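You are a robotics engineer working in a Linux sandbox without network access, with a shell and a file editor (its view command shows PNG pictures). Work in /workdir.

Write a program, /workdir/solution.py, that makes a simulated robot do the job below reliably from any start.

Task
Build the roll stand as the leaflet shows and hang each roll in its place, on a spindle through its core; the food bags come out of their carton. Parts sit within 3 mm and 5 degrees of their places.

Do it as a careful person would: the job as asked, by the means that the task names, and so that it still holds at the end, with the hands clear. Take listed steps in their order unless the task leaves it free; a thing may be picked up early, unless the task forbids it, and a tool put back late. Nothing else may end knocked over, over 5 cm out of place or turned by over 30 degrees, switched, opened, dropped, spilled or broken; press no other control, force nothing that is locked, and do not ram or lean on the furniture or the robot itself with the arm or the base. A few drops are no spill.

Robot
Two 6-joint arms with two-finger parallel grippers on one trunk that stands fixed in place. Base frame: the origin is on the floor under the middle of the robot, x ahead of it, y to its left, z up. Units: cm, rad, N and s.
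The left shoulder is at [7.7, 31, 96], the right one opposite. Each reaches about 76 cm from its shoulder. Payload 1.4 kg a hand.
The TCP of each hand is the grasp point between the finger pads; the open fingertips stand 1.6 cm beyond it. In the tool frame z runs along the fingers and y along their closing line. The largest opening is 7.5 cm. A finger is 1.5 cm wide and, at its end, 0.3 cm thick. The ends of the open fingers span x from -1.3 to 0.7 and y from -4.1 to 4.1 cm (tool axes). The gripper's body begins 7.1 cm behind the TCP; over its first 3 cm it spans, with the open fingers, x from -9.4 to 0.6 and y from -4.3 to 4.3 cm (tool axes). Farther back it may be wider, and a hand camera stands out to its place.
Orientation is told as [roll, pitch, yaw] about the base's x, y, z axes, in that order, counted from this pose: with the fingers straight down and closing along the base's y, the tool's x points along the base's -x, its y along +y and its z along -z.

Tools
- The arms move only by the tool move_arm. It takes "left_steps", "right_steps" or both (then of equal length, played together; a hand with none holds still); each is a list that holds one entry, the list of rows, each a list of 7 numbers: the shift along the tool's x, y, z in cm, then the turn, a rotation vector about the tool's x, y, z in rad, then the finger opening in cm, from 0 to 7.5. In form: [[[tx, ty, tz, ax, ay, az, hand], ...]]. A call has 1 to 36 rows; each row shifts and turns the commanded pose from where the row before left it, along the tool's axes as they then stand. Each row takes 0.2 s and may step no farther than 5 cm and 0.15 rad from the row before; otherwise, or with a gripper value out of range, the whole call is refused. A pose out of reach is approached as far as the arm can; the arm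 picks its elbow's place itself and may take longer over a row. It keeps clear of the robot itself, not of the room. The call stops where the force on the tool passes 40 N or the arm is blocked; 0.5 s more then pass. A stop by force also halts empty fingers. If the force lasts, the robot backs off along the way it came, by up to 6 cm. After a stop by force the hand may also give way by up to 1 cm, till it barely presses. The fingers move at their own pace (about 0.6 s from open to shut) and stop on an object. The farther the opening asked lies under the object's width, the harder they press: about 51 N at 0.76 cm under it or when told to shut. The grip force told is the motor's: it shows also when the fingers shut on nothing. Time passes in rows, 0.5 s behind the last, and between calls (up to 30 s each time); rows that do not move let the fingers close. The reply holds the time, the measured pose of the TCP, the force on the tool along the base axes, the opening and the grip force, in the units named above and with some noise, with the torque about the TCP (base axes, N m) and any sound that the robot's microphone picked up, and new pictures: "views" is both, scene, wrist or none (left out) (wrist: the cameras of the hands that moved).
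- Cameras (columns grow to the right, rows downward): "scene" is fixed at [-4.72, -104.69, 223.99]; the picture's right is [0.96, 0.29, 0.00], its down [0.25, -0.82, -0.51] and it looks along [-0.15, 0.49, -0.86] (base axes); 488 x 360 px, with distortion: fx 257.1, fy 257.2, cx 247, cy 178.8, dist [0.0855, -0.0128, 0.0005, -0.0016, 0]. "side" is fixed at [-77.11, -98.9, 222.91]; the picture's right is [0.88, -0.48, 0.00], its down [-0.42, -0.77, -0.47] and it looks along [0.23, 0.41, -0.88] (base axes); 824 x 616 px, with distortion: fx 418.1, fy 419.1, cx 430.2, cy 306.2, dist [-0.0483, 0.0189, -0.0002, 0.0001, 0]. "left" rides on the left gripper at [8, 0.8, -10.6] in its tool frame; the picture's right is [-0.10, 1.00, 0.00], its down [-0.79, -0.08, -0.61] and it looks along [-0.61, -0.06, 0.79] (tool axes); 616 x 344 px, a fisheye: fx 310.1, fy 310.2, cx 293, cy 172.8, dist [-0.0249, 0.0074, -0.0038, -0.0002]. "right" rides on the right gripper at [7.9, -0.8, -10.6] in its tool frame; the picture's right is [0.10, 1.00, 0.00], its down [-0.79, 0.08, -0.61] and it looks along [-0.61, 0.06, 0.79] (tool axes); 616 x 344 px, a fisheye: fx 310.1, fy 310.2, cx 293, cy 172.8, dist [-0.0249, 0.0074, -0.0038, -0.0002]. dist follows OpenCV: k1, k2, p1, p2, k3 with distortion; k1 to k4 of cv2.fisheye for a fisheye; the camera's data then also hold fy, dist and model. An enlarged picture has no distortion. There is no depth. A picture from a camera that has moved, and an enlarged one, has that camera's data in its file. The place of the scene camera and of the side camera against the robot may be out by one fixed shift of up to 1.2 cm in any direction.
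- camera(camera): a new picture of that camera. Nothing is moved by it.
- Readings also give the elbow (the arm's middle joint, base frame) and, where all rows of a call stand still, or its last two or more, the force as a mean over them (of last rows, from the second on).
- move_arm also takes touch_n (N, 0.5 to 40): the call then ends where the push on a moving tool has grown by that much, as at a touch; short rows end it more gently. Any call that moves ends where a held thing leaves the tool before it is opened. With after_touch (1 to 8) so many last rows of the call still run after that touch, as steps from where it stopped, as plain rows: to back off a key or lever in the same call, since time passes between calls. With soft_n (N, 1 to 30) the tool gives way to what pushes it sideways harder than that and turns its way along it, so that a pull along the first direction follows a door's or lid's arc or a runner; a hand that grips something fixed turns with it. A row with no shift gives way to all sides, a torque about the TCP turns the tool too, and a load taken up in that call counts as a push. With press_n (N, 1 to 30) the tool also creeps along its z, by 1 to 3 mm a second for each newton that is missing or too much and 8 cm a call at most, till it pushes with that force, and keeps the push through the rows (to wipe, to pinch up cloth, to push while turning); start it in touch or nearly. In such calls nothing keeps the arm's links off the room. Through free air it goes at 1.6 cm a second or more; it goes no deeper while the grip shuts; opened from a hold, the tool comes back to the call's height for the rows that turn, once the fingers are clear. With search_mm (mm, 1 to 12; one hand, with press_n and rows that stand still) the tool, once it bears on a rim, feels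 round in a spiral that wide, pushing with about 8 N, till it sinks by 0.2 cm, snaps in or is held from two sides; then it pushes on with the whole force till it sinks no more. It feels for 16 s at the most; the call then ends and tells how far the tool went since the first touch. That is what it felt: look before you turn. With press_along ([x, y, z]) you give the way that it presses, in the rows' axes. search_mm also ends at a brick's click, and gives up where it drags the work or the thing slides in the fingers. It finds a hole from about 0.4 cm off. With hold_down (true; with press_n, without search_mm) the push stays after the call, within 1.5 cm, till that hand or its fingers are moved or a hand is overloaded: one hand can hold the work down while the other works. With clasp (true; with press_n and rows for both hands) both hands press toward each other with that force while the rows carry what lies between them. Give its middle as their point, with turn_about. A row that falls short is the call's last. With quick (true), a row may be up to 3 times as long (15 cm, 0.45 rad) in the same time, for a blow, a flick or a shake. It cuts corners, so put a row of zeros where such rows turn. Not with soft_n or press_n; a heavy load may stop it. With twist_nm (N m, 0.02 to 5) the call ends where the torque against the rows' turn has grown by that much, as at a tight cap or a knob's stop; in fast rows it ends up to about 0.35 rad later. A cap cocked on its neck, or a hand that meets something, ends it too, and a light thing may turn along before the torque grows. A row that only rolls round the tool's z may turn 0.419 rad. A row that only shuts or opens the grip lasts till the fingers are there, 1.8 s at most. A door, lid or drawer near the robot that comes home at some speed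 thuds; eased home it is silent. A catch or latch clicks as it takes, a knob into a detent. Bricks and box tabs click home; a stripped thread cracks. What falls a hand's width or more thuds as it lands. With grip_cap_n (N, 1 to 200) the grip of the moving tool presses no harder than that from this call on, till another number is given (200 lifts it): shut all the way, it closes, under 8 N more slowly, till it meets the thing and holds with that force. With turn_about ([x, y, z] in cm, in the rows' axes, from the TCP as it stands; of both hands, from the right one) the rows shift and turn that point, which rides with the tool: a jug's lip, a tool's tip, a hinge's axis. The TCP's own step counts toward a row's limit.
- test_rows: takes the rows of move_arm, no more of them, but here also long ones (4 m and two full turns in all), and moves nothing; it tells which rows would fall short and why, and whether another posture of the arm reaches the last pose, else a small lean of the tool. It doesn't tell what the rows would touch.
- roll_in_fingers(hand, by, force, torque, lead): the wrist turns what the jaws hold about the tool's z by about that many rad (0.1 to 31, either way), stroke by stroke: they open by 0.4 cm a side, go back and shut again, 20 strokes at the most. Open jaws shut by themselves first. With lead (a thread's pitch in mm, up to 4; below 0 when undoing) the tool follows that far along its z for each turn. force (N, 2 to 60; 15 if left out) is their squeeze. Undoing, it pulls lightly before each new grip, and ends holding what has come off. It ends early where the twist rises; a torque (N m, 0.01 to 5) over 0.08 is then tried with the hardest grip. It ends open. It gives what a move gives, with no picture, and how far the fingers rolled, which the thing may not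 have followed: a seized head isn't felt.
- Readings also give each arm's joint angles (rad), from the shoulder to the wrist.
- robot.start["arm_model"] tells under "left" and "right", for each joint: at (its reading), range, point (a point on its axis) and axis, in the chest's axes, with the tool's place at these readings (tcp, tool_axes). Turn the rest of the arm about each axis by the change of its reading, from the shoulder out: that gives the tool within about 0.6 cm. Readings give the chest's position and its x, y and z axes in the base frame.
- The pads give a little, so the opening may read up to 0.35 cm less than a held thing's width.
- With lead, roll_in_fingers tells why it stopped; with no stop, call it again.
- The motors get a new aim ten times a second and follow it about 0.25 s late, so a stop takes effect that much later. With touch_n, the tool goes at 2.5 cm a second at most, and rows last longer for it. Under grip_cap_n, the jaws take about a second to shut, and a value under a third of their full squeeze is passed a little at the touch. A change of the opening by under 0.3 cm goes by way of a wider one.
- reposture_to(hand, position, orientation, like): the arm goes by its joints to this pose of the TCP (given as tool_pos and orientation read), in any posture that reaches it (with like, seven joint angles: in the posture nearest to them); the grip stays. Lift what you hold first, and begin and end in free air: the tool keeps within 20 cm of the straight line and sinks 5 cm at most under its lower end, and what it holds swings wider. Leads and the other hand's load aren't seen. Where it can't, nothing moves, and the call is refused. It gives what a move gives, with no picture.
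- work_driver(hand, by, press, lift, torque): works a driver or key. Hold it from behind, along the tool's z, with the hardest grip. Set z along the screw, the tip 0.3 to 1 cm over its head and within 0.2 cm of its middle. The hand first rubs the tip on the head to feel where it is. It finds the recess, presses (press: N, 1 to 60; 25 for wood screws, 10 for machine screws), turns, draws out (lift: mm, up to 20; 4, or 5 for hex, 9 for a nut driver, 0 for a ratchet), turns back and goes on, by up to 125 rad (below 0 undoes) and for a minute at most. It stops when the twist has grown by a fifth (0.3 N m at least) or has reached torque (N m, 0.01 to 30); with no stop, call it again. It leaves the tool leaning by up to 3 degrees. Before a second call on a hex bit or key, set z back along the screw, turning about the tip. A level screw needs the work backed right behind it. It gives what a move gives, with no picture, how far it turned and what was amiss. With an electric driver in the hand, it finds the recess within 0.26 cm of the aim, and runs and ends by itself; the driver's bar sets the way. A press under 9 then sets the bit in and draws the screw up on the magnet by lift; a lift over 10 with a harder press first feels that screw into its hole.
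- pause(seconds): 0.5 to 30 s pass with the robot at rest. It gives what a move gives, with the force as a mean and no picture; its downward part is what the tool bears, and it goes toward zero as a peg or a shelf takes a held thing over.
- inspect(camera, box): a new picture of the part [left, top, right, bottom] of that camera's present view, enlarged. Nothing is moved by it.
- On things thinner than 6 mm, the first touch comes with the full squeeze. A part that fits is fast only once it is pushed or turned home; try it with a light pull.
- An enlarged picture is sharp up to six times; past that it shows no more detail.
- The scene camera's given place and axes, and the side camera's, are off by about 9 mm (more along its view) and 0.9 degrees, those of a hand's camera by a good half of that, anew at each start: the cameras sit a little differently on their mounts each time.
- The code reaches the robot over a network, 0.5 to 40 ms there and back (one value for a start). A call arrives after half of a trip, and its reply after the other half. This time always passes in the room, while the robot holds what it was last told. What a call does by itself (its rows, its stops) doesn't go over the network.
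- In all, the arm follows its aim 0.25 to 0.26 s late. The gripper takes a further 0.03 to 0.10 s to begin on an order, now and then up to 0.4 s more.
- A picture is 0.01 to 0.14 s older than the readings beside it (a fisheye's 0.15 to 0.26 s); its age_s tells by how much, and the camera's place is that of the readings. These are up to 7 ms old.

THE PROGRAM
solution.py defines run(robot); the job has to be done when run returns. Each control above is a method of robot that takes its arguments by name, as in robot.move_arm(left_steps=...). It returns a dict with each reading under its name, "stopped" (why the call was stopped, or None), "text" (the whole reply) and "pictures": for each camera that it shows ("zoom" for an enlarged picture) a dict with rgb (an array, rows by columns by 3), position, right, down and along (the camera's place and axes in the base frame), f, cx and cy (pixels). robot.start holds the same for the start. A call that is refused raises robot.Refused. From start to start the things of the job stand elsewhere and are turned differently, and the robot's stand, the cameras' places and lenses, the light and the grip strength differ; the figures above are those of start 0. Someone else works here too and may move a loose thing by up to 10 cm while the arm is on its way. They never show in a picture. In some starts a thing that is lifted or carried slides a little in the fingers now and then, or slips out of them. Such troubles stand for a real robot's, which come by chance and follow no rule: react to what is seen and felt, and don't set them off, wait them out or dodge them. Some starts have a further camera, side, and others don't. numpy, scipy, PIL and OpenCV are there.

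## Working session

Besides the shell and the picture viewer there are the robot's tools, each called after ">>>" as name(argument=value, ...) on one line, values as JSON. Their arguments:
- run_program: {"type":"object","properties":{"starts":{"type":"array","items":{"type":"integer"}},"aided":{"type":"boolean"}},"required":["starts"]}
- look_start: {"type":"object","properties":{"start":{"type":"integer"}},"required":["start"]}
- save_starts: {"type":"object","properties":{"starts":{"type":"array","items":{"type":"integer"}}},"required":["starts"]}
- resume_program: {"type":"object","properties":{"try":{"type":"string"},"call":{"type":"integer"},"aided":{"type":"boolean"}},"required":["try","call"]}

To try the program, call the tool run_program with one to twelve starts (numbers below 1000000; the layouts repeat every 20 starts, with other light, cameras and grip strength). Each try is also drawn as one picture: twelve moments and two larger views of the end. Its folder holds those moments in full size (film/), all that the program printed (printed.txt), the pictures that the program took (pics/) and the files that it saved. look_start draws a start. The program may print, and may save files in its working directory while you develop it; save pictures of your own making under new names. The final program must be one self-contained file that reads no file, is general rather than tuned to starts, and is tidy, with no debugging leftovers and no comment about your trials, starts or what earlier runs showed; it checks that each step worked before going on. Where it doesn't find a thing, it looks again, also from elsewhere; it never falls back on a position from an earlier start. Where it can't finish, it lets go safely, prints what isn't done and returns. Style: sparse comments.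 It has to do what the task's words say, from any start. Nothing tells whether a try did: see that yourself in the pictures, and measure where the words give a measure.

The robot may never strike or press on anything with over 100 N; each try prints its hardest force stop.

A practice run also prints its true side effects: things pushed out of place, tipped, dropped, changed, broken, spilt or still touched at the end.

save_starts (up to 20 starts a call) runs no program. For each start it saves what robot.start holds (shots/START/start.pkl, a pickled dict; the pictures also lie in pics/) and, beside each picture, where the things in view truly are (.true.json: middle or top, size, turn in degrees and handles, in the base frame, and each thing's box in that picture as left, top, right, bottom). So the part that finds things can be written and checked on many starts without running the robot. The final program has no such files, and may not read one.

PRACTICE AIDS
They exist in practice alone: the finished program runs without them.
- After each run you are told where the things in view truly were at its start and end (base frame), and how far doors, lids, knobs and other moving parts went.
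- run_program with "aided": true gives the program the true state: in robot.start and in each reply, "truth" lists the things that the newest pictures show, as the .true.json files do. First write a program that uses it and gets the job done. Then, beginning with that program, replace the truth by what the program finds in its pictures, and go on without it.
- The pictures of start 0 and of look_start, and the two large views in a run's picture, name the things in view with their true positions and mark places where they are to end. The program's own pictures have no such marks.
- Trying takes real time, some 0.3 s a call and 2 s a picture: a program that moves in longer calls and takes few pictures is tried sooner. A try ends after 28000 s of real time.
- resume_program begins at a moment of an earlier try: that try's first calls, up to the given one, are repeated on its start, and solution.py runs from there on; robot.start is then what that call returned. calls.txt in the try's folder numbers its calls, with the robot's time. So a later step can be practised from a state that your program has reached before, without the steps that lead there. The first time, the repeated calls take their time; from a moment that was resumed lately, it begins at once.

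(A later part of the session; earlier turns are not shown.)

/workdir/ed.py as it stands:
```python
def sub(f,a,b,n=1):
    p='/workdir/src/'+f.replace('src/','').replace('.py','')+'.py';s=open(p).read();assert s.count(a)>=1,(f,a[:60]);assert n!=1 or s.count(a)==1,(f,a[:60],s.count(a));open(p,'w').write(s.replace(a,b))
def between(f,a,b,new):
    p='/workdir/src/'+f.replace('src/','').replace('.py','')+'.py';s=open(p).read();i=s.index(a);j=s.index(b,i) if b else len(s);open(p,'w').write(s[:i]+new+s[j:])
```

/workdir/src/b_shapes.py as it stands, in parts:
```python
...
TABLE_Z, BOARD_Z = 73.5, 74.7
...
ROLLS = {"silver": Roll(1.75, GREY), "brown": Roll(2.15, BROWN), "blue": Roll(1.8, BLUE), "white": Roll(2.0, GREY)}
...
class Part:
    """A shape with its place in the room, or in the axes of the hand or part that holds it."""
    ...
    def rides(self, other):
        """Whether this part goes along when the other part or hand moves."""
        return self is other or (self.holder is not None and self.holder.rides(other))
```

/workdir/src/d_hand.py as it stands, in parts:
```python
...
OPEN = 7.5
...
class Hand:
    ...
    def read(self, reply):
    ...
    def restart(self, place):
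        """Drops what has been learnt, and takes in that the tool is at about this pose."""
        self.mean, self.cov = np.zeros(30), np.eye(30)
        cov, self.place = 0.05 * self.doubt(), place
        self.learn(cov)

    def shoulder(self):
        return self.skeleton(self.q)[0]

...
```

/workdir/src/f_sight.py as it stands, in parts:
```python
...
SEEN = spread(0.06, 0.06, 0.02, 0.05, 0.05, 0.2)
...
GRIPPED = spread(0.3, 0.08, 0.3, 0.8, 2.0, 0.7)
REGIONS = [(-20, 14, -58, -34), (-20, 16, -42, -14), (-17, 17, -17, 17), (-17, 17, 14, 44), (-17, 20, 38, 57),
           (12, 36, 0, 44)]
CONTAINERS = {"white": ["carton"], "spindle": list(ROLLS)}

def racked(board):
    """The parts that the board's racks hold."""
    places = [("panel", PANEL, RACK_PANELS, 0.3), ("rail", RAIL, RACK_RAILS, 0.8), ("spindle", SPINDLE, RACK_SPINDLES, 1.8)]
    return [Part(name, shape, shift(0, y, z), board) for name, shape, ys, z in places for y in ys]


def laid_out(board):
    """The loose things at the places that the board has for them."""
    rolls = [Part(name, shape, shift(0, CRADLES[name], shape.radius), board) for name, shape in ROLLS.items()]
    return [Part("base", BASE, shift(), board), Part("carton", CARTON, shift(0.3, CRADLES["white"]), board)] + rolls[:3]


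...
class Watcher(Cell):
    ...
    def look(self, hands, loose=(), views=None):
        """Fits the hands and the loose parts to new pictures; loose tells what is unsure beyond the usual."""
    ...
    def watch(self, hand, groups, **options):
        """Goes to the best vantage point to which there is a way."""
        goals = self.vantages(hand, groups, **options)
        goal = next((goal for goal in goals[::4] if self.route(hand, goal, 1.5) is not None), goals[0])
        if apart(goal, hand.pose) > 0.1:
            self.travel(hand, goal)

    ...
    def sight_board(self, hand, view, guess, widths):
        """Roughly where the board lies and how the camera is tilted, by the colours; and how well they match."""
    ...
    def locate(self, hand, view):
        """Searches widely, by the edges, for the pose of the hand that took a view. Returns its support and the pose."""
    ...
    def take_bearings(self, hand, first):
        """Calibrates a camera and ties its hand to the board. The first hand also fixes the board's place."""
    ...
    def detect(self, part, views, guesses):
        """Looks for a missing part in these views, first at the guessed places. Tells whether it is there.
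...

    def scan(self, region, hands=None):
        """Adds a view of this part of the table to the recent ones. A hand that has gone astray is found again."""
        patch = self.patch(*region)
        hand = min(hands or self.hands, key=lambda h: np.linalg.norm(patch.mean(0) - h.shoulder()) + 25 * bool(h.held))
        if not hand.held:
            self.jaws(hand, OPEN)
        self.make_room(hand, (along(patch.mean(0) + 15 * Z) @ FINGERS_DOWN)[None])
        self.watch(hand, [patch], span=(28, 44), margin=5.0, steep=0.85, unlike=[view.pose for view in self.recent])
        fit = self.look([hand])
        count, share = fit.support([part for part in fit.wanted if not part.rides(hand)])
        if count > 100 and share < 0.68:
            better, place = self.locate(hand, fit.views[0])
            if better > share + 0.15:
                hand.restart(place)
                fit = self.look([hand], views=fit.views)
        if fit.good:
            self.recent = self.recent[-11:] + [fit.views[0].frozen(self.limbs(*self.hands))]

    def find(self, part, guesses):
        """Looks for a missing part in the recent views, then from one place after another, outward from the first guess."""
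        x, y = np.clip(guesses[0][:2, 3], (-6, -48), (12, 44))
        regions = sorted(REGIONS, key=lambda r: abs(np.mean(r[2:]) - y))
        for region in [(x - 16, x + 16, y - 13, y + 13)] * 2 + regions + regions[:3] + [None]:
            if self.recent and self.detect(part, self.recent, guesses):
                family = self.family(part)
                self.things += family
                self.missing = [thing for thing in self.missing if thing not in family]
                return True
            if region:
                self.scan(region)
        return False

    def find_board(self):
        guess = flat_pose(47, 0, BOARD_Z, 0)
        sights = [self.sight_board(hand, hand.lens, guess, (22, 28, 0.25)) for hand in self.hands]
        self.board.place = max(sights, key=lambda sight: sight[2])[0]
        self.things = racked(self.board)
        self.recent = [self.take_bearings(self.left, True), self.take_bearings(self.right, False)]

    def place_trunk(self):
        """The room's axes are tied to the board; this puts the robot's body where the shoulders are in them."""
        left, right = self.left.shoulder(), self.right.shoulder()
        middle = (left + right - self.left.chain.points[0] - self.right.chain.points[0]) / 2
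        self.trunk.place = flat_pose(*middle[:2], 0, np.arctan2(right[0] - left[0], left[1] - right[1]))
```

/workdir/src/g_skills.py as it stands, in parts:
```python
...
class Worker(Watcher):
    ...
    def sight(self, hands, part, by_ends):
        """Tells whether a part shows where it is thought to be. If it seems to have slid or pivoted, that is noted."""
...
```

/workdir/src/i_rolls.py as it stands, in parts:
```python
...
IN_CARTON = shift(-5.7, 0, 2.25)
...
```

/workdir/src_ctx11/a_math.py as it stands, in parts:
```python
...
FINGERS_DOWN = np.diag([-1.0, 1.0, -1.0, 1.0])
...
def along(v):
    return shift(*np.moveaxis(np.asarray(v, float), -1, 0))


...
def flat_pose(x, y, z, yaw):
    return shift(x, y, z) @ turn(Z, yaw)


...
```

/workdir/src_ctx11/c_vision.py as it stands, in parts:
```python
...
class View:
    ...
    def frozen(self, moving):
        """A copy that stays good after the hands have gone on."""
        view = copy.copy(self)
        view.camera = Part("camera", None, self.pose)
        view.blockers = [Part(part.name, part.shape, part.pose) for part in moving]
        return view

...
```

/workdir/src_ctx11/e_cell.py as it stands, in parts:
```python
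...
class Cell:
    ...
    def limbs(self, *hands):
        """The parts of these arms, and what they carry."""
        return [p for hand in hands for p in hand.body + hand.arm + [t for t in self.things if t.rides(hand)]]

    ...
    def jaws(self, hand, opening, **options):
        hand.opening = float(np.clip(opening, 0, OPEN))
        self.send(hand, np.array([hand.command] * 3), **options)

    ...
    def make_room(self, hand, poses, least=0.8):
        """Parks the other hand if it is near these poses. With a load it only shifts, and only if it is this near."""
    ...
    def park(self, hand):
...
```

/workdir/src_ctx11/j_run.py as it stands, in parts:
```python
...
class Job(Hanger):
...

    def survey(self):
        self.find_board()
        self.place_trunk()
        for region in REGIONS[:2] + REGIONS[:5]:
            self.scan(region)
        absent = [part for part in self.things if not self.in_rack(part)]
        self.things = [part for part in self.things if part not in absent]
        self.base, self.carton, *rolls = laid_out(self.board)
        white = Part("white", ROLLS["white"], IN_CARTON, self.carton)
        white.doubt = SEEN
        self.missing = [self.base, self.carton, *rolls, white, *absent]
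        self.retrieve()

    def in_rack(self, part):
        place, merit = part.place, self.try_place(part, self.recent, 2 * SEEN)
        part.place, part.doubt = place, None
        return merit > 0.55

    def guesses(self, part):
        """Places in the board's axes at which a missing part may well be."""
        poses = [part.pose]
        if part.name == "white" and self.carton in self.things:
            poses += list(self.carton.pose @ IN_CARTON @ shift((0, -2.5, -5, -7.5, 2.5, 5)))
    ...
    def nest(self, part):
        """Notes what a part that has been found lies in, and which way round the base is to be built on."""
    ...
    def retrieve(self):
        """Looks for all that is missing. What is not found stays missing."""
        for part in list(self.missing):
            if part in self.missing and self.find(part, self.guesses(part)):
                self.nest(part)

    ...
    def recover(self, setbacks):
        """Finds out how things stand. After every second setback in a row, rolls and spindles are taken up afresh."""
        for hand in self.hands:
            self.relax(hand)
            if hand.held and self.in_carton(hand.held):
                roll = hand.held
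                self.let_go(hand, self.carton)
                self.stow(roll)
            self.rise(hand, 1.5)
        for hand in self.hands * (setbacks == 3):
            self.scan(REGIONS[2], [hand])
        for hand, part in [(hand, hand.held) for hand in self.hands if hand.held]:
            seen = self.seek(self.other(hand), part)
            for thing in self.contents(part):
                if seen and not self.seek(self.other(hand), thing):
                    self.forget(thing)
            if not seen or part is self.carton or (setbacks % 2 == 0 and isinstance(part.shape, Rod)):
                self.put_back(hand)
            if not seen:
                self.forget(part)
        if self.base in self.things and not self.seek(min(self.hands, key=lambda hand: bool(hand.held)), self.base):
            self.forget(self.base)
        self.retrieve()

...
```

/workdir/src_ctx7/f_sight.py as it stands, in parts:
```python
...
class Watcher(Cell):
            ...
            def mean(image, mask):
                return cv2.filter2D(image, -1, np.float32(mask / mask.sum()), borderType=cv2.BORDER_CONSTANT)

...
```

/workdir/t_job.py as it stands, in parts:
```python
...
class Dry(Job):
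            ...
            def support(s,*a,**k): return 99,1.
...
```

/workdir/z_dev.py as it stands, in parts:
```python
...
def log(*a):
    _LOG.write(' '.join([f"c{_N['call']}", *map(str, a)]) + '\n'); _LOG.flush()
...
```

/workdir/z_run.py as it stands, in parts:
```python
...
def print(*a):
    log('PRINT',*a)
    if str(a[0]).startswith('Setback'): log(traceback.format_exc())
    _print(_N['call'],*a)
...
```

View /workdir/v/a.png

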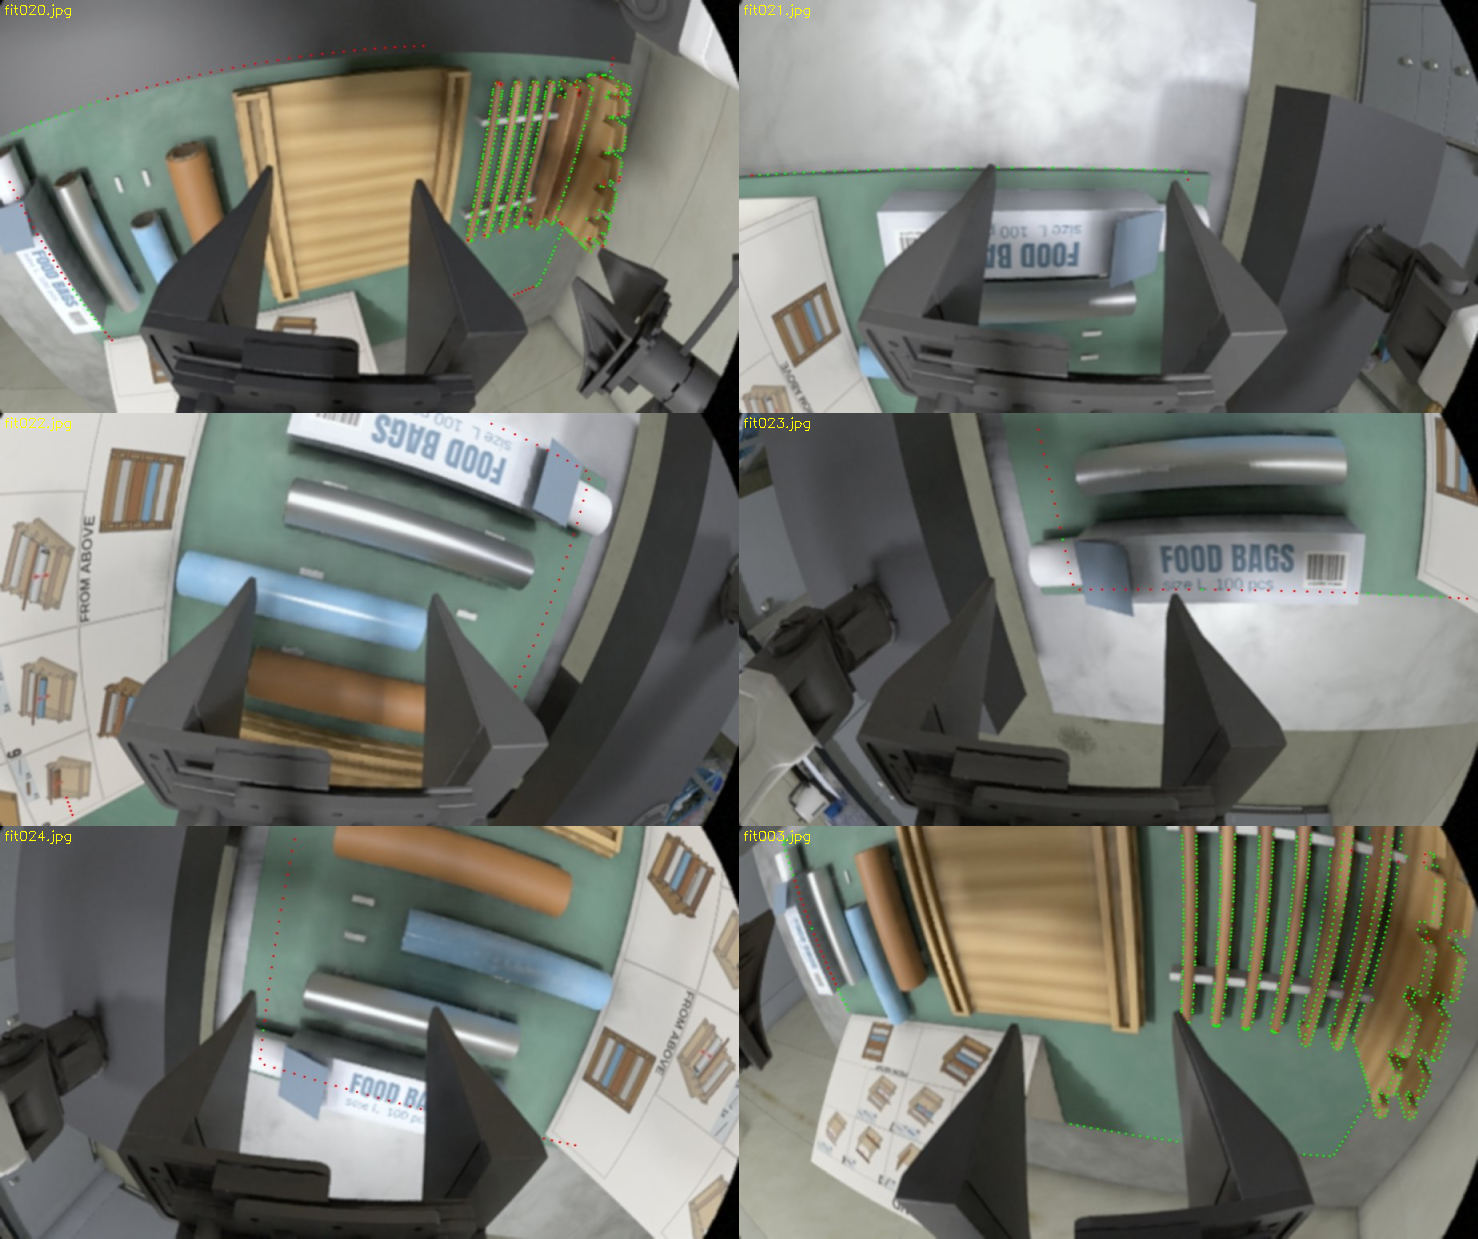

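```bash
cd /workdir && cat src/e_cell.py && sed -n 120,200p z_dev.py && cat z_run.py
```

```text
# ---------------------------------------------------------------- moving

FAR, SAFE_X = 7.5, -12.0
JOINT_LEVERS = np.array([45, 50, 35, 25, 22, 15])


def clearance(points, parts, radius=0.0, far=FAR):
    """For each set of balls of this radius, how far it stays from the parts, up to far."""
    gaps = np.full(len(points), far + radius)
    low, high = points.min(1) - gaps[:, None], points.max(1) + gaps[:, None]
    for part in parts:
        pose, shape = part.pose, part.shape
        corners = apply(pose, box(*np.c_[shape.low, shape.high].ravel()))
        rows = np.flatnonzero(((low < corners.max(0)) & (high > corners.min(0))).all(1))
        local = apply(inv(pose), points[rows])
        row, k = np.nonzero(np.maximum(shape.low - local, local - shape.high).max(2) < gaps[rows, None])
        for some in np.array_split(np.arange(len(row)), len(row) // 5000 + 1):
            np.minimum.at(gaps, rows[row[some]], shape.distance(local[row[some], k[some]]))
    return gaps - radius


class Cell:
    """The robot among the things that it knows of."""

    def __init__(self, robot):
        self.robot = robot
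        self.hands = self.left, self.right = [Hand(name, robot.start) for name in ("left", "right")]
        self.board, self.trunk = Part("board", BOARD, np.eye(4)), Part("trunk", TRUNK, np.eye(4))
        shapes = {"rack": RACK, "chocks": CHOCKS, "leaflet": LEAFLET, "table": TABLE, "wall": WALL}
        self.fixtures = [self.board, self.trunk] + [Part(*item, np.eye(4), self.board) for item in shapes.items()]
        self.things, self.missing = [], []

    def other(self, hand):
        return self.left if hand is self.right else self.right

    def limbs(self, *hands):
        """The parts of these arms, and what they carry."""
        return [p for hand in hands for p in hand.body + hand.arm + [t for t in self.things if t.rides(hand)]]

    def still(self):
        return self.fixtures + [t for t in self.things if not any(t.rides(hand) for hand in self.hands)]

    def call(self, control, **arguments):
        reply = getattr(self.robot, control)(**arguments)
        for hand in self.hands:
            hand.read(reply)
        return reply

    def send(self, hand, poses, **options):
        """Commands these poses in turn. Returns None, or why the arm did not get through them."""
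        if apart(hand.command, poses[0], 30) > 4.4:
            poses = np.concatenate([line(hand.command, poses[0])[1:-1], poses])
        for some in np.array_split(poses, -(-len(poses) // 36)):
            steps = offset(np.concatenate([hand.command[None], some[:-1]]), some)
            rows = np.c_[steps, np.full(len(steps), hand.opening)].tolist()
            reply = self.call("move_arm", **{hand.name + "_steps": [rows]}, **options)
            hand.command = some[-1]
            if reply["stopped"] or "as far as the arm can" in reply["text"]:
                hand.command = hand.reading
                return reply["stopped"] or "out of reach"
        return None

    def follow(self, hand, path, pace, free=True, **options):
        """Goes along joint angles. In free air, what the arm falls short by is added to later commands."""
        stopped = self.send(hand, hand.rows(path, pace), **options)
        if free and not stopped:
            hand.lag = np.clip(hand.lag + 0.7 * (path[-1] - hand.q), -0.06, 0.06)
        self.check_hold(hand)
        return stopped

    def check_hold(self, hand):
        if hand.held and hand.width < 0.5 * hand.girth:
            part, hand.held = hand.held, None
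            self.forget(part)
            raise Trouble(f"the {part.name} slipped out of the {hand.name} hand")

    def forget(self, part):
        """The part, and what goes with it, is no longer where it was thought to be."""
        part.put(part.pose, self.board)
        lost = [part] + [thing for thing in self.things if thing.rides(part) and thing is not part]
        self.things = [thing for thing in self.things if thing not in lost]
        self.missing += lost

    def contents(self, part):
        return [thing for thing in self.things if thing.holder is part]

    def reframe(self, rod, pose):
        """Gives a round part other axes, and leaves it and its contents where they are."""
        inside = [(thing, thing.pose) for thing in self.contents(rod)]
        rod.doubt = carried(rod.doubt, inv(rod.pose) @ pose)
        rod.put(pose, rod.holder)
        for thing, kept in inside:
            thing.put(kept, rod)

    def relax(self, hand):
        """Stops pressing on whatever the hand touches."""
        self.follow(hand, np.array([hand.q] * 2), 1.0, free=False)

    def slide(self, hand, *targets, pace=1.5, **options):
        """Goes along straight lines."""
        return self.follow(hand, hand.way_to(*targets), pace, **options)

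    def settle(self, hand, target, within=0.15, lever=10.0, way=-Z, goes=5):
        """Goes to a pose in free air till the readings agree. Each go has a run-up, so that friction acts alike."""
        (goal, before), room = hand.solve(np.array([target, along(-way) @ target]))
        before = goal + np.copysign(np.maximum(abs(before - goal), hand.FRICTION), before - goal) * (room[1] > 0.01)
        for attempt in range(goes):
            if apart(hand.pose, target, lever) < within * 1.15 ** attempt:
                return
            stopped = self.follow(hand, np.vstack([hand.way_to(hand.pose_at(before)), goal]), 0.8)
            if stopped:
                raise Trouble(f"the {hand.name} hand was stopped: {stopped}")

    def jaws(self, hand, opening, **options):
        hand.opening = float(np.clip(opening, 0, OPEN))
        self.send(hand, np.array([hand.command] * 3), **options)

    def skin(self, hand):
        """Points all over the gripper and its load, in the tool's axes."""
        loads = [apply(inv(hand.pose) @ t.pose, t.shape.skin) for t in self.things if t.rides(hand)]
        return np.vstack([finger_skin(hand.width), BODY_SKIN] + loads)

    def gaps(self, hand, q, skin=None, parts=None, far=FAR):
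        """For each row of joint angles, how far arm and skin stay from the parts, up to far."""
        skin = self.skin(hand) if skin is None else skin
        parts = self.still() + self.limbs(self.other(hand)) if parts is None else parts
        bones = clearance(hand.bones(q), [part for part in parts if part is not self.trunk], ARM_RADIUS, far)
        return np.minimum(clearance(apply(hand.pose_at(q), skin), parts, far=far), bones)

    def overhang(self, poses):
        """How far these poses are from the part of the table on which a falling thing would stay."""
        return np.maximum(SAFE_X - (inv(self.board.pose) @ poses)[..., 0, 3], 0)

    def level(self, hand):
        """Whether something lies loose in the hand's load, so that it must not tilt."""
        return bool(hand.held and self.contents(hand.held))

    def levelled(self, hand, poses):
        """These tool poses, turned as little as will do for a load that must not tilt."""
        if not self.level(hand):
            return poses
        axis = (poses @ hand.held.place)[:, :3, 0]
        tilt = np.einsum("ni,nij->nj", unit(np.cross(Z, axis)) * np.arcsin(axis[:, 2:]), poses[:, :3, :3])
        return nudge(poses, np.c_[0 * tilt, tilt])

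    def route(self, hand, goal, margin):
        """A free path of joint angles to the goal, or None. It keeps the margin but for near its ends."""
        ends = np.array([hand.q, hand.solve(goal)[0]])
        slack = np.minimum(self.gaps(hand, ends) - 0.3, margin)
        share = np.clip(RANDOM.uniform(-0.4, 1.4, (160, 1)), 0, 1)
        between = hand.pose_at(ends[0] + share * (ends[1] - ends[0]) + RANDOM.normal(0, 0.12, (160, 6)))
        aside = RANDOM.uniform((-18, -16, -4), (10, 16, 24), (160, 3)) * RANDOM.uniform(0.2, 1, (160, 1))
        q, room = hand.solve(along(aside) @ self.levelled(hand, between))
        nodes = np.vstack([ends, q[room > 0.02]])
        if hand.held:
            overhang = self.overhang(hand.pose_at(nodes) @ hand.held.place)
            nodes = nodes[overhang < overhang[:2].max() + 1 + 8 * max(2 - margin, 0)]

        def leg(a, b):
            path = np.linspace(a, b, int(np.linalg.norm((b - a) * JOINT_LEVERS) / 1.8) + 2)
            if self.level(hand):
                path, room = hand.solve(self.levelled(hand, hand.pose_at(path)))
                if (room[1:-1] < 0).any() or abs(np.diff(path, axis=0)).max() > 0.3:
                    return None
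                path[[0, -1]] = a, b
            away = np.linalg.norm((path[:, None] - ends) * JOINT_LEVERS, axis=2)
            need = np.minimum((slack + 0.1 * away).min(1), margin)
            return path if (self.gaps(hand, path, far=margin + 0.1) >= need).all() else None

        legs = {(0, 1): leg(*ends)}
        if legs[0, 1] is not None:
            return legs[0, 1]
        nodes = np.vstack([ends, nodes[2:][self.gaps(hand, nodes[2:], far=margin + 0.1) > margin]])
        cost = cdist(nodes * JOINT_LEVERS, nodes * JOINT_LEVERS) + 4
        while len(legs) < 120:
            before = dijkstra(cost, indices=0, return_predecessors=True)[1]
            if before[1] < 0:
                break
            way = [1]
            while way[0]:
                way.insert(0, before[way[0]])
            for a, b in zip(way, way[1:]):
                if (a, b) not in legs:
                    legs[a, b] = leg(nodes[a], nodes[b])
                if legs[a, b] is None:
                    cost[a, b] = cost[b, a] = 0
                    near = np.linalg.norm((nodes[:, None] - nodes[[a, b]]) * JOINT_LEVERS, axis=2) < 10
                    cost[np.ix_(*near.T)] *= 1.3
                    break
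            else:
                return np.vstack([legs[pair] for pair in zip(way, way[1:])])
        return None

    def rise(self, hand, margin):
        """Takes the hand straight up out of a tight place, if that way is free."""
        poses = raised(hand.pose, np.arange(15.0))
        q, room = hand.solve(poses)
        gaps = self.gaps(hand, q, far=margin + 0.1)
        free = np.logical_and.accumulate((gaps > min(gaps[0], 0.7) - 0.35) & (room > min(room[0], 0) - 0.02))
        best = np.argmax(np.where(free, gaps, -np.inf))
        if gaps[best] > gaps[0] + 0.3:
            self.slide(hand, poses[best], touch_n=30)

    def go(self, hand, goal):
        if hand.reaches(goal) < -0.01:
            raise Trouble(f"the {hand.name} hand cannot reach its goal")
        self.make_room(hand, goal[None])
        self.travel(hand, goal)

    def travel(self, hand, goal):
        """Goes to a pose around whatever is in the way. A spindle, held by its end, may droop."""
        margin = 4.0 if hand.held and hand.held.shape is SPINDLE else 2.5
        for share in (1.0, 0.8, 0.5, 0.3):
            path = self.route(hand, goal, margin * share)
            if path is not None:
                stopped = self.follow(hand, path, 2.0 if self.level(hand) else 2.6 if hand.held else 3.6)
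                if stopped:
                    raise Trouble(f"the {hand.name} hand was stopped: {stopped}")
                return
            self.rise(hand, margin)
            if not self.other(hand).held:
                self.park(self.other(hand))
        raise Trouble(f"no free way for the {hand.name} hand")

    def make_room(self, hand, poses, least=0.8):
        """Parks the other hand if it is near these poses. With a load it only shifts, and only if it is this near."""
        other = self.other(hand)
        gap = self.gaps(hand, hand.solve(poses)[0], parts=self.limbs(other)).min()
        if gap < 7 and not other.held:
            self.park(other)
        elif gap < least:
            spots = along(RANDOM.uniform((-20, -30, 0), (10, 30, 20), (300, 3))) @ other.pose
            q, room = other.solve(spots)
            parts = self.still() + self.limbs(hand) + [part for pose in poses for part in hand.ghost(pose)]
            toil = 0.04 * apart(other.pose, spots) + 0.2 * self.overhang(spots) + 99 * (room < 0.05)
            self.travel(other, spots[np.argmax(self.gaps(other, q, parts=parts) - toil)])

    def park(self, hand):
        y, yaw, lean = grid(np.arange(26, 50, 4.0), (-0.4, 0, 0.4), (0, 0.25))
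        poses = flat_pose(26, hand.side * y, 104, yaw) @ turn(Y, -lean) @ FINGERS_DOWN
        q, room = hand.solve(poses)
        goal = poses[np.argmax(np.minimum(self.gaps(hand, q), 5) + 0.1 * y - abs(yaw) - lean - 99 * (room < 0.04))]
        if apart(hand.pose, goal) < 3:
            return
        for margin in (3.0, 2.0, 1.5, 1.0):
            path = self.route(hand, goal, margin)
            if path is not None and not self.follow(hand, path, 3.0):
                return
            self.rise(hand, 3.0)
        raise Trouble(f"the {hand.name} hand cannot get out of the way")
_KEY=dict(base='stand base',panel='panel',rail='rail',spindle='spindle',carton='carton',silver='silver',brown='brown',blue='blue',white='white')
def _true_board(T):
    pan=sorted([t['centre'] for t in T if 'panel' in t['name']],key=lambda c:-c[1]);br=[t['centre'] for t in T if 'brown' in t['name']]
    if len(pan)<2 or not br: return None
    d=np.array(pan[0])-br[0];yaw=np.arctan2(-d[0],d[1])
    return flat_pose(*(np.array(pan[0][:2])-42.5*np.array([-np.sin(yaw),np.cos(yaw)])),BOARD_Z,yaw)
def _truth(self,parts,tag='=TRUE'):
    B=_TRUTH.get('board')
    if B is None or 'now' not in _TRUTH: return
    for p in parts:
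        if not isinstance(p,Part): continue
        mid=apply(inv(self.board.pose)@p.pose,(p.shape.low+p.shape.high)/2)
        c=[(apply(inv(B),t['centre']),t) for t in _TRUTH['now'] if _KEY.get(p.name,'?') in t['name'] and not (p.name=='white' and 'carton' in t['name'])]
        if c:
            v,t=min(c,key=lambda a:np.linalg.norm(a[0]-mid))
            dy=(np.degrees(heading(inv(self.board.pose)@p.pose))-t['yaw']+np.degrees(heading(B))+45)%90-45
            bad=np.linalg.norm(mid-v)>(1.5 if p.name=='carton' else 0.7) or (abs(dy)>3 and abs(p.pose[2,0])<0.5 and abs(p.pose[2,1])<0.2)
            log(f"    {'WRONG' if bad and tag=='=SEEN' else tag} {p.name} ({_v(v,1)}) tilt {t['tilt']} h {t['foot_top_z'][1]-t['foot_top_z'][0]:.1f} err ({_v(mid-v,1)}|{dy:.1f})")
def _after(name,fn):
    old=getattr(Job,name)
    def g(self,*a,**k):
        r=old(self,*a,**k);fn(self,r,*a,**k);return r
    setattr(Job,name,g)
def _before(name,fn):
    old=getattr(Job,name)
    def g(self,*a,**k):
        fn(self,*a,**k);return old(self,*a,**k)
    setattr(Job,name,g)
_after('recheck',lambda s,r,hands,doubts,views=None:_truth(s,list(doubts)+[t for t in s.limbs(*s.hands) if t in s.things and t not in doubts],'=SEEN' if r else '=TRUE'))
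_after('find',lambda s,r,part,g:(log('FOUND' if r else 'NOTFOUND',part.name,_fmt(part.place)),_truth(s,[part],'=SEEN')))
_before('let_go',lambda s,hand,holder:log('RELEASE',hand.held.name,_d(offset(np.eye(4),inv(holder.pose)@hand.held.pose)),'F',_v(hand.force,0)))
_before('take',lambda s,hand,part,g:log('TAKE',hand.name,part.name,f"x{-g[0,3]*np.sign(g[0,0]):.1f} z{g[2,3]:.1f} l{np.arcsin(-g[0,2]*np.sign(g[0,0])):.1f} s{np.arcsin(g[2,1]):.1f}"))
def _dump(s,what):
    keep,s.recent=s.recent,[];dump(f"step{_N['call']:03d}",dict(cell=s,truth=_TRUTH,n=_N));s.recent=keep;log(what,f"t={_N['t']:.0f}")
_before('step',lambda s:_dump(s,'STEP'))
_before('recover',lambda s,n:_dump(s,f'RECOVER {n}'))
_rel=Job.relocate
def _r(s,part,views,bias):
    p=part.place;dump(f"reloc{_N['call']:03d}",dict(cell=s,part=part,views=views,truth=_TRUTH));_rel(s,part,views,bias);log('RELOCATE',part.name,_d(offset(p,part.place)))
Job.relocate=_r
_det=Job.detect
def _dd(s,part,views,guesses):
    if s.base is not None and (_N['call']>40 or part.name in ('carton','white','spindle')): dump(f"det{_N['call']:03d}{part.name}",dict(cell=s,part=part,views=views,guesses=guesses,truth=_TRUTH))
    return _det(s,part,views,guesses)
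Job.detect=_dd
_LAST={}
def _moved(s,r,control,**k):
    B=_TRUTH.get('board')
    if B is None or not r.get('pictures') or 'now' not in _TRUTH: return
    held=[(t.name,apply(inv(s.board.pose)@t.pose,(t.shape.low+t.shape.high)/2)) for t in s.things if any(t.rides(h) for h in s.hands)]
    for t in _TRUTH['now']:
        c=apply(inv(B),t['centre']);old=_LAST.setdefault(t['name'],[])
        if any(_KEY[n] in t['name'] and np.linalg.norm(m-c)<8 for n,m in held): continue
        if all(np.linalg.norm(c-o)>0.22 for o in old):
            if _N['call']>30: log('    MOVED',t['name'],_v(c,1),'tilt',t['tilt'],'near',_v(min(old,key=lambda o:np.linalg.norm(o-c)),1) if old else '')
            old.append(c)
_after('call',_moved)
_rack=Job.in_rack
def _rk(s,part):
    r=_rack(s,part);log('RACK',part.name,_fmt(part.place),r);return r
Job.in_rack=_rk
_print=print
def print(*a):
    log('PRINT',*a)
    if str(a[0]).startswith('Setback'): log(traceback.format_exc())
    _print(_N['call'],*a)
KEEP=False
class _Un(pickle.Unpickler):
    def persistent_load(s,k): return None if k=='robot' else globals()[k[6:]] if k.startswith('class:') else _SHAPES.get(k)
RESUME=None
#RESUME#
_run=run
def run(robot):
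    global Job
    r=_Robot(robot)
    if RESUME:
        d=_Un(open(RESUME,'rb')).load();c=d['cell'];c.robot=r;c.recent=[];_TRUTH.update(d['truth']);_N.update(d['n'])
        _J=Job;Job=lambda r:c
    elif 'truth' in robot.start:
        tr=robot.start['truth'];_TRUTH['board']=_true_board(tr['things'] if isinstance(tr,dict) else tr)
    try: _run(r)
    except Exception as e: log(traceback.format_exc());_print('CRASH',_N['call'],repr(e))
    _print(_N['call'],_N['t'],round(time.time()-_T0))
```

```bash
cd /workdir && python3 - <<'E'
import glob,re
for f in sorted(glob.glob('runs/028_start*/log.txt')):
    L=open(f).read().split('\n'); out=[]
    for i,l in enumerate(L):
        if 'try_place' in l: break
        if ' watch ' in l:
            for m in L[i+1:i+40]:
                k=re.search(r'fit\d+ \S+s (\d+:\S+)$',m)
                if k: out.append(l.split()[2][0]+k.group(1)); break
    print(f[9:17],*out)
E
```

```text
start114 l742:0.92 r625:0.94 r64:0.98 r22:0.74 r59:0.98 r54:0.50 r465:0.96 l867:0.97 l473:0.96
start120 l675:0.91 r749:0.96 r62:0.97 r45:0.98 r82:0.97 r46:0.88 r143:0.99 l818:0.97 l468:0.92
start122 l877:0.84 r566:0.81 r55:1.00 r44:0.64 r53:0.58 r65:0.95 r221:0.91 l816:0.84 l358:0.95
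start126 l867:0.98 r592:0.92 r64:1.00 r45:0.96 r71:0.97 r21:0.72 l66:0.97 l763:0.92 l616:0.96
start127 l882:0.95 r715:0.94 r100:0.95 r63:1.00 r46:0.62 r44:0.62 r99:1.00 l873:0.93 l396:0.93
start129 l844:0.97 r567:0.85 r38:0.95 r34:0.05 r48:0.33 r42:0.06 l395:0.97 l811:0.96 l734:0.95
start130 l872:0.96 r599:0.94 r70:0.71 r52:0.52 r54:0.83 r46:0.63 r122:0.96 l835:0.95 l490:0.95
start133 l811:0.94 r574:0.92 r63:1.00 r29:0.93 r54:0.96 r47:0.65 l284:0.98 l798:0.98 l595:0.95
start134 l817:0.93 r623:0.94 r64:0.99 r28:0.60 r53:0.92 r47:0.64 r167:0.86 l717:0.97 l305:0.90
start135 l852:0.83 r601:0.81 r62:1.00 r43:0.57 r46:0.55 r44:0.50 r88:0.80 l793:0.78 l406:0.89
start137 l702:0.94 r582:0.95 r59:0.95 r55:0.90 r81:0.87 r43:0.64 r128:0.99 l765:0.98 l491:0.97
start138 l796:0.96 r583:0.94 r65:0.97 r45:0.96 r82:1.00 r40:0.57 l423:0.98 l977:0.89 l651:0.87
```

```bash
cd /workdir && cp -r src src_ctx12a && cat > e.py <<'E'
from ed import *
f='src/f_sight.py'
between(f,'    def scan(self, region, hands=None):','    def place_trunk(self):','''    def scan(self, region, hands=None):
        """Adds a view of this part of the table to the recent ones. A hand that has gone astray is found again."""
        patch = self.patch(*region)
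        hand = min(hands or self.hands, key=lambda h: np.linalg.norm(patch.mean(0) - h.shoulder()) + 25 * bool(h.held))
        if not hand.held:
            self.jaws(hand, OPEN)
        self.make_room(hand, (along(patch.mean(0) + 15 * Z) @ FINGERS_DOWN)[None])
        self.watch(hand, [patch], span=(28, 44), margin=5.0, steep=0.85, unlike=[view.pose for view in self.recent])
        fit = self.look([hand])
        count, share = fit.support([part for part in fit.wanted if not part.rides(hand)])
        if count > 100 and share < 0.68:
            better, place = self.locate(hand, fit.views[0])
            if better > share + 0.15:
                hand.restart(place)
                fit = self.look([hand], views=fit.views)
        if fit.good:
            self.recent = self.recent[-11:] + [fit.views[0].frozen(self.limbs(*self.hands))]
        elif count > 20 and share < 0.35 and region != MIDDLE:
            self.scan(MIDDLE, [hand])

    def spot(self, part, guesses):
        """Takes a missing part in again if the recent views show it."""
        if not (self.recent and self.detect(part, self.recent, guesses)):
            return False
        family = self.family(part)
        self.things += family
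        self.missing = [thing for thing in self.missing if thing not in family]
        return True

    def find(self, part, guesses):
        """Looks for a missing part in the recent views, then from one place after another, outward from the first guess."""
        x, y = np.clip(guesses[0][:2, 3], (-6, -48), (12, 44))
        regions = sorted(REGIONS, key=lambda region: abs(np.mean(region[2:]) - y))
        for region in [(x - 16, x + 16, y - 13, y + 13)] * 2 + regions + regions[:3]:
            if self.spot(part, guesses):
                return True
            self.scan(region)
        return self.spot(part, guesses)

    def find_board(self):
        guess = flat_pose(47, 0, BOARD_Z, 0)
        sights = [self.sight_board(hand, hand.lens, guess, (22, 28, 0.25)) for hand in self.hands]
        self.board.place = max(sights, key=lambda sight: sight[2])[0]
        self.things, self.missing = racked(self.board), []
        self.recent = [self.take_bearings(self.left, True)]

''')
sub(f,'''REGIONS = [(-20, 14, -58, -34), (-20, 16, -42, -14), (-17, 17, -17, 17), (-17, 17, 14, 44), (-17, 20, 38, 57),
           (12, 36, 0, 44)]
''','''# Parts of the table to look at, as ranges of x and y in the board's axes.
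RIGHT_SIDE = [(-20, 16, -42, -14), (-20, 14, -58, -34)]
MIDDLE = (-17, 17, -17, 17)
LEFT_SIDE = [(-17, 17, 14, 44), (-17, 20, 38, 57)]
REGIONS = RIGHT_SIDE + [MIDDLE] + LEFT_SIDE + [(12, 36, 0, 44)]
''')
f='src/j_run.py'
between(f,'    def survey(self):','    def in_rack(self, part):','''    def survey(self):
        """The left hand finds the racks and the base; these then give the right hand its bearings."""
        self.find_board()
        for region in LEFT_SIDE + [MIDDLE]:
            self.scan(region, [self.left])
        absent = [part for part in self.things if not self.in_rack(part)]
        self.things = [part for part in self.things if part not in absent]
        base, carton, *rolls = laid_out(self.board)
        white = Part("white", ROLLS["white"], IN_CARTON, carton)
        white.doubt = SEEN
        self.missing = [base, carton, *rolls, white, *absent]
        self.spot(base, [base.place])
        self.park(self.left)
        self.recent.append(self.take_bearings(self.right, False))
        self.place_trunk()
        for region in RIGHT_SIDE * 2:
            self.scan(region, [self.right])
        self.base, self.carton = base, carton
        self.nest(base)
        self.retrieve()

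''')
sub(f,'self.scan(REGIONS[2], [hand])','self.scan(MIDDLE, [hand])')
E
python3 e.py && grep -n "REGIONS" src/*.py *.py | grep -v "^solution\|^e.py" ; cat dry.sh; cat t_job.py | head -80
```

```text
src/f_sight.py:17:REGIONS = RIGHT_SIDE + [MIDDLE] + LEFT_SIDE + [(12, 36, 0, 44)]
src/f_sight.py:406:        regions = sorted(REGIONS, key=lambda region: abs(np.mean(region[2:]) - y))
#!/bin/bash
a=("$@"); [ $# = 0 ] && a=($(seq 0 19)); n=$(( (${#a[@]}+1)/2 ))
(OMP_NUM_THREADS=1 python3 t_job.py ${a[@]:0:$n} > v/o1.txt 2>&1 & OMP_NUM_THREADS=1 python3 t_job.py ${a[@]:$n} > v/o2.txt 2>&1; wait); cat v/o1.txt v/o2.txt | sed 's/-0.0/0/g; s/l0\./l./g; s/ off0.0//g; s/ off0 / /g'
"""dry run: ideal robot, no vision"""
from t_reach import *
import traceback
class Dry(Job):
    quiet=True
    def send(s,hand,poses,**k):
        hand.command=poses[-1];s.rows+=len(poses);s.calls+=1
        hand.reading=poses[-1];hand.q=hand.chain.solve(hand.reading)[0]
        hand.width=max(hand.opening,s.gw.get(hand,0)) if hand.opening>0 or hand.held else s.want
        if hand.held: hand.width=hand.girth
        for f,side in zip(hand.fingers,(-1,1)): f.place=shift(y=side*hand.width/2)
        hand.place=hand.pose_at(hand.q);hand.arm=hand.arm_at(hand.q);hand.drag*=0
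    def follow(s,hand,path,pace,free=True,**k):
        r=hand.rows(path,pace);r[-1]=hand.chain.pose(path[-1]);s.send(hand,r)
    def take(s,hand,part,grasp):
        s.want=float(girth(part,grasp));s.o.append(f"{hand.name[0].upper()}:{part.name[:2]}{gs2(grasp)}");super().take(hand,part,grasp)
    def recheck(s,*a):
        s.looks+=1
        class F:
            def support(s,*a,**k): return 99,1.
            def doubt(s,*a): return np.zeros((6,6))
        return F()
    def shoot(s,*a): return None
    def close_ups(s,*a): return None
    def look(s,*a,**k): s.looks+=1
    def enter(s,hand,seat,place,doubts):
        s.slide(hand,s.carrying(hand,s.base.pose@place));return True
    def run_in(s,*a):
        r=super().run_in(*a);s.o.append(f'off{r:.1f}');return r
    def meeting(s,*a):
        r=super().meeting(*a)
        if r: s.site=inv(s.board.pose)@r[0]
        return r
    def line_up(s,*a):
        r=super().line_up(*a);s.o.append('@%.0f,%.0f,%.0f/%.0f'%(*s.site[:3,3],np.degrees(heading(s.site))));return r
    def watch(s,h,g,**k):
        super().watch(h,g,**k)
        if 'across' in k:
            d=h.camera.pose[:3,3]-g[-1].mean(0);s.o.append('V%.0f/%.1f/%.1f'%(np.linalg.norm(d),unit(d)@k['across'],unit(d)[2]))
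    def put_down(s,h,p): s.o.append(f"put{p[0,:2,3].round()},{np.degrees(heading(p[0])):.0f}");super().put_down(h,p)
if __name__=='__main__':
  for n in map(int,sys.argv[1:]) if sys.argv[1:] else range(20):
    c=cell(n,Dry);c.o=[];c.gw={};c.rows=c.calls=c.looks=0;c.carton=c.named('carton')[0];
    for x in c.things[8:]: x.doubt=SEEN
    t=time.time()
    try:
        for _ in range(14):
            if not c.step(): break
    except Exception as e: c.o.append('\n   !! '+repr(e)+' '+' '.join(f.name+':'+str(f.lineno) for f in traceback.extract_tb(e.__traceback__)[1:]))
    print(n,' '.join(c.o),f'| rows {c.rows} calls {c.calls} looks {c.looks} {time.time()-t:.0f}s',flush=True)
```

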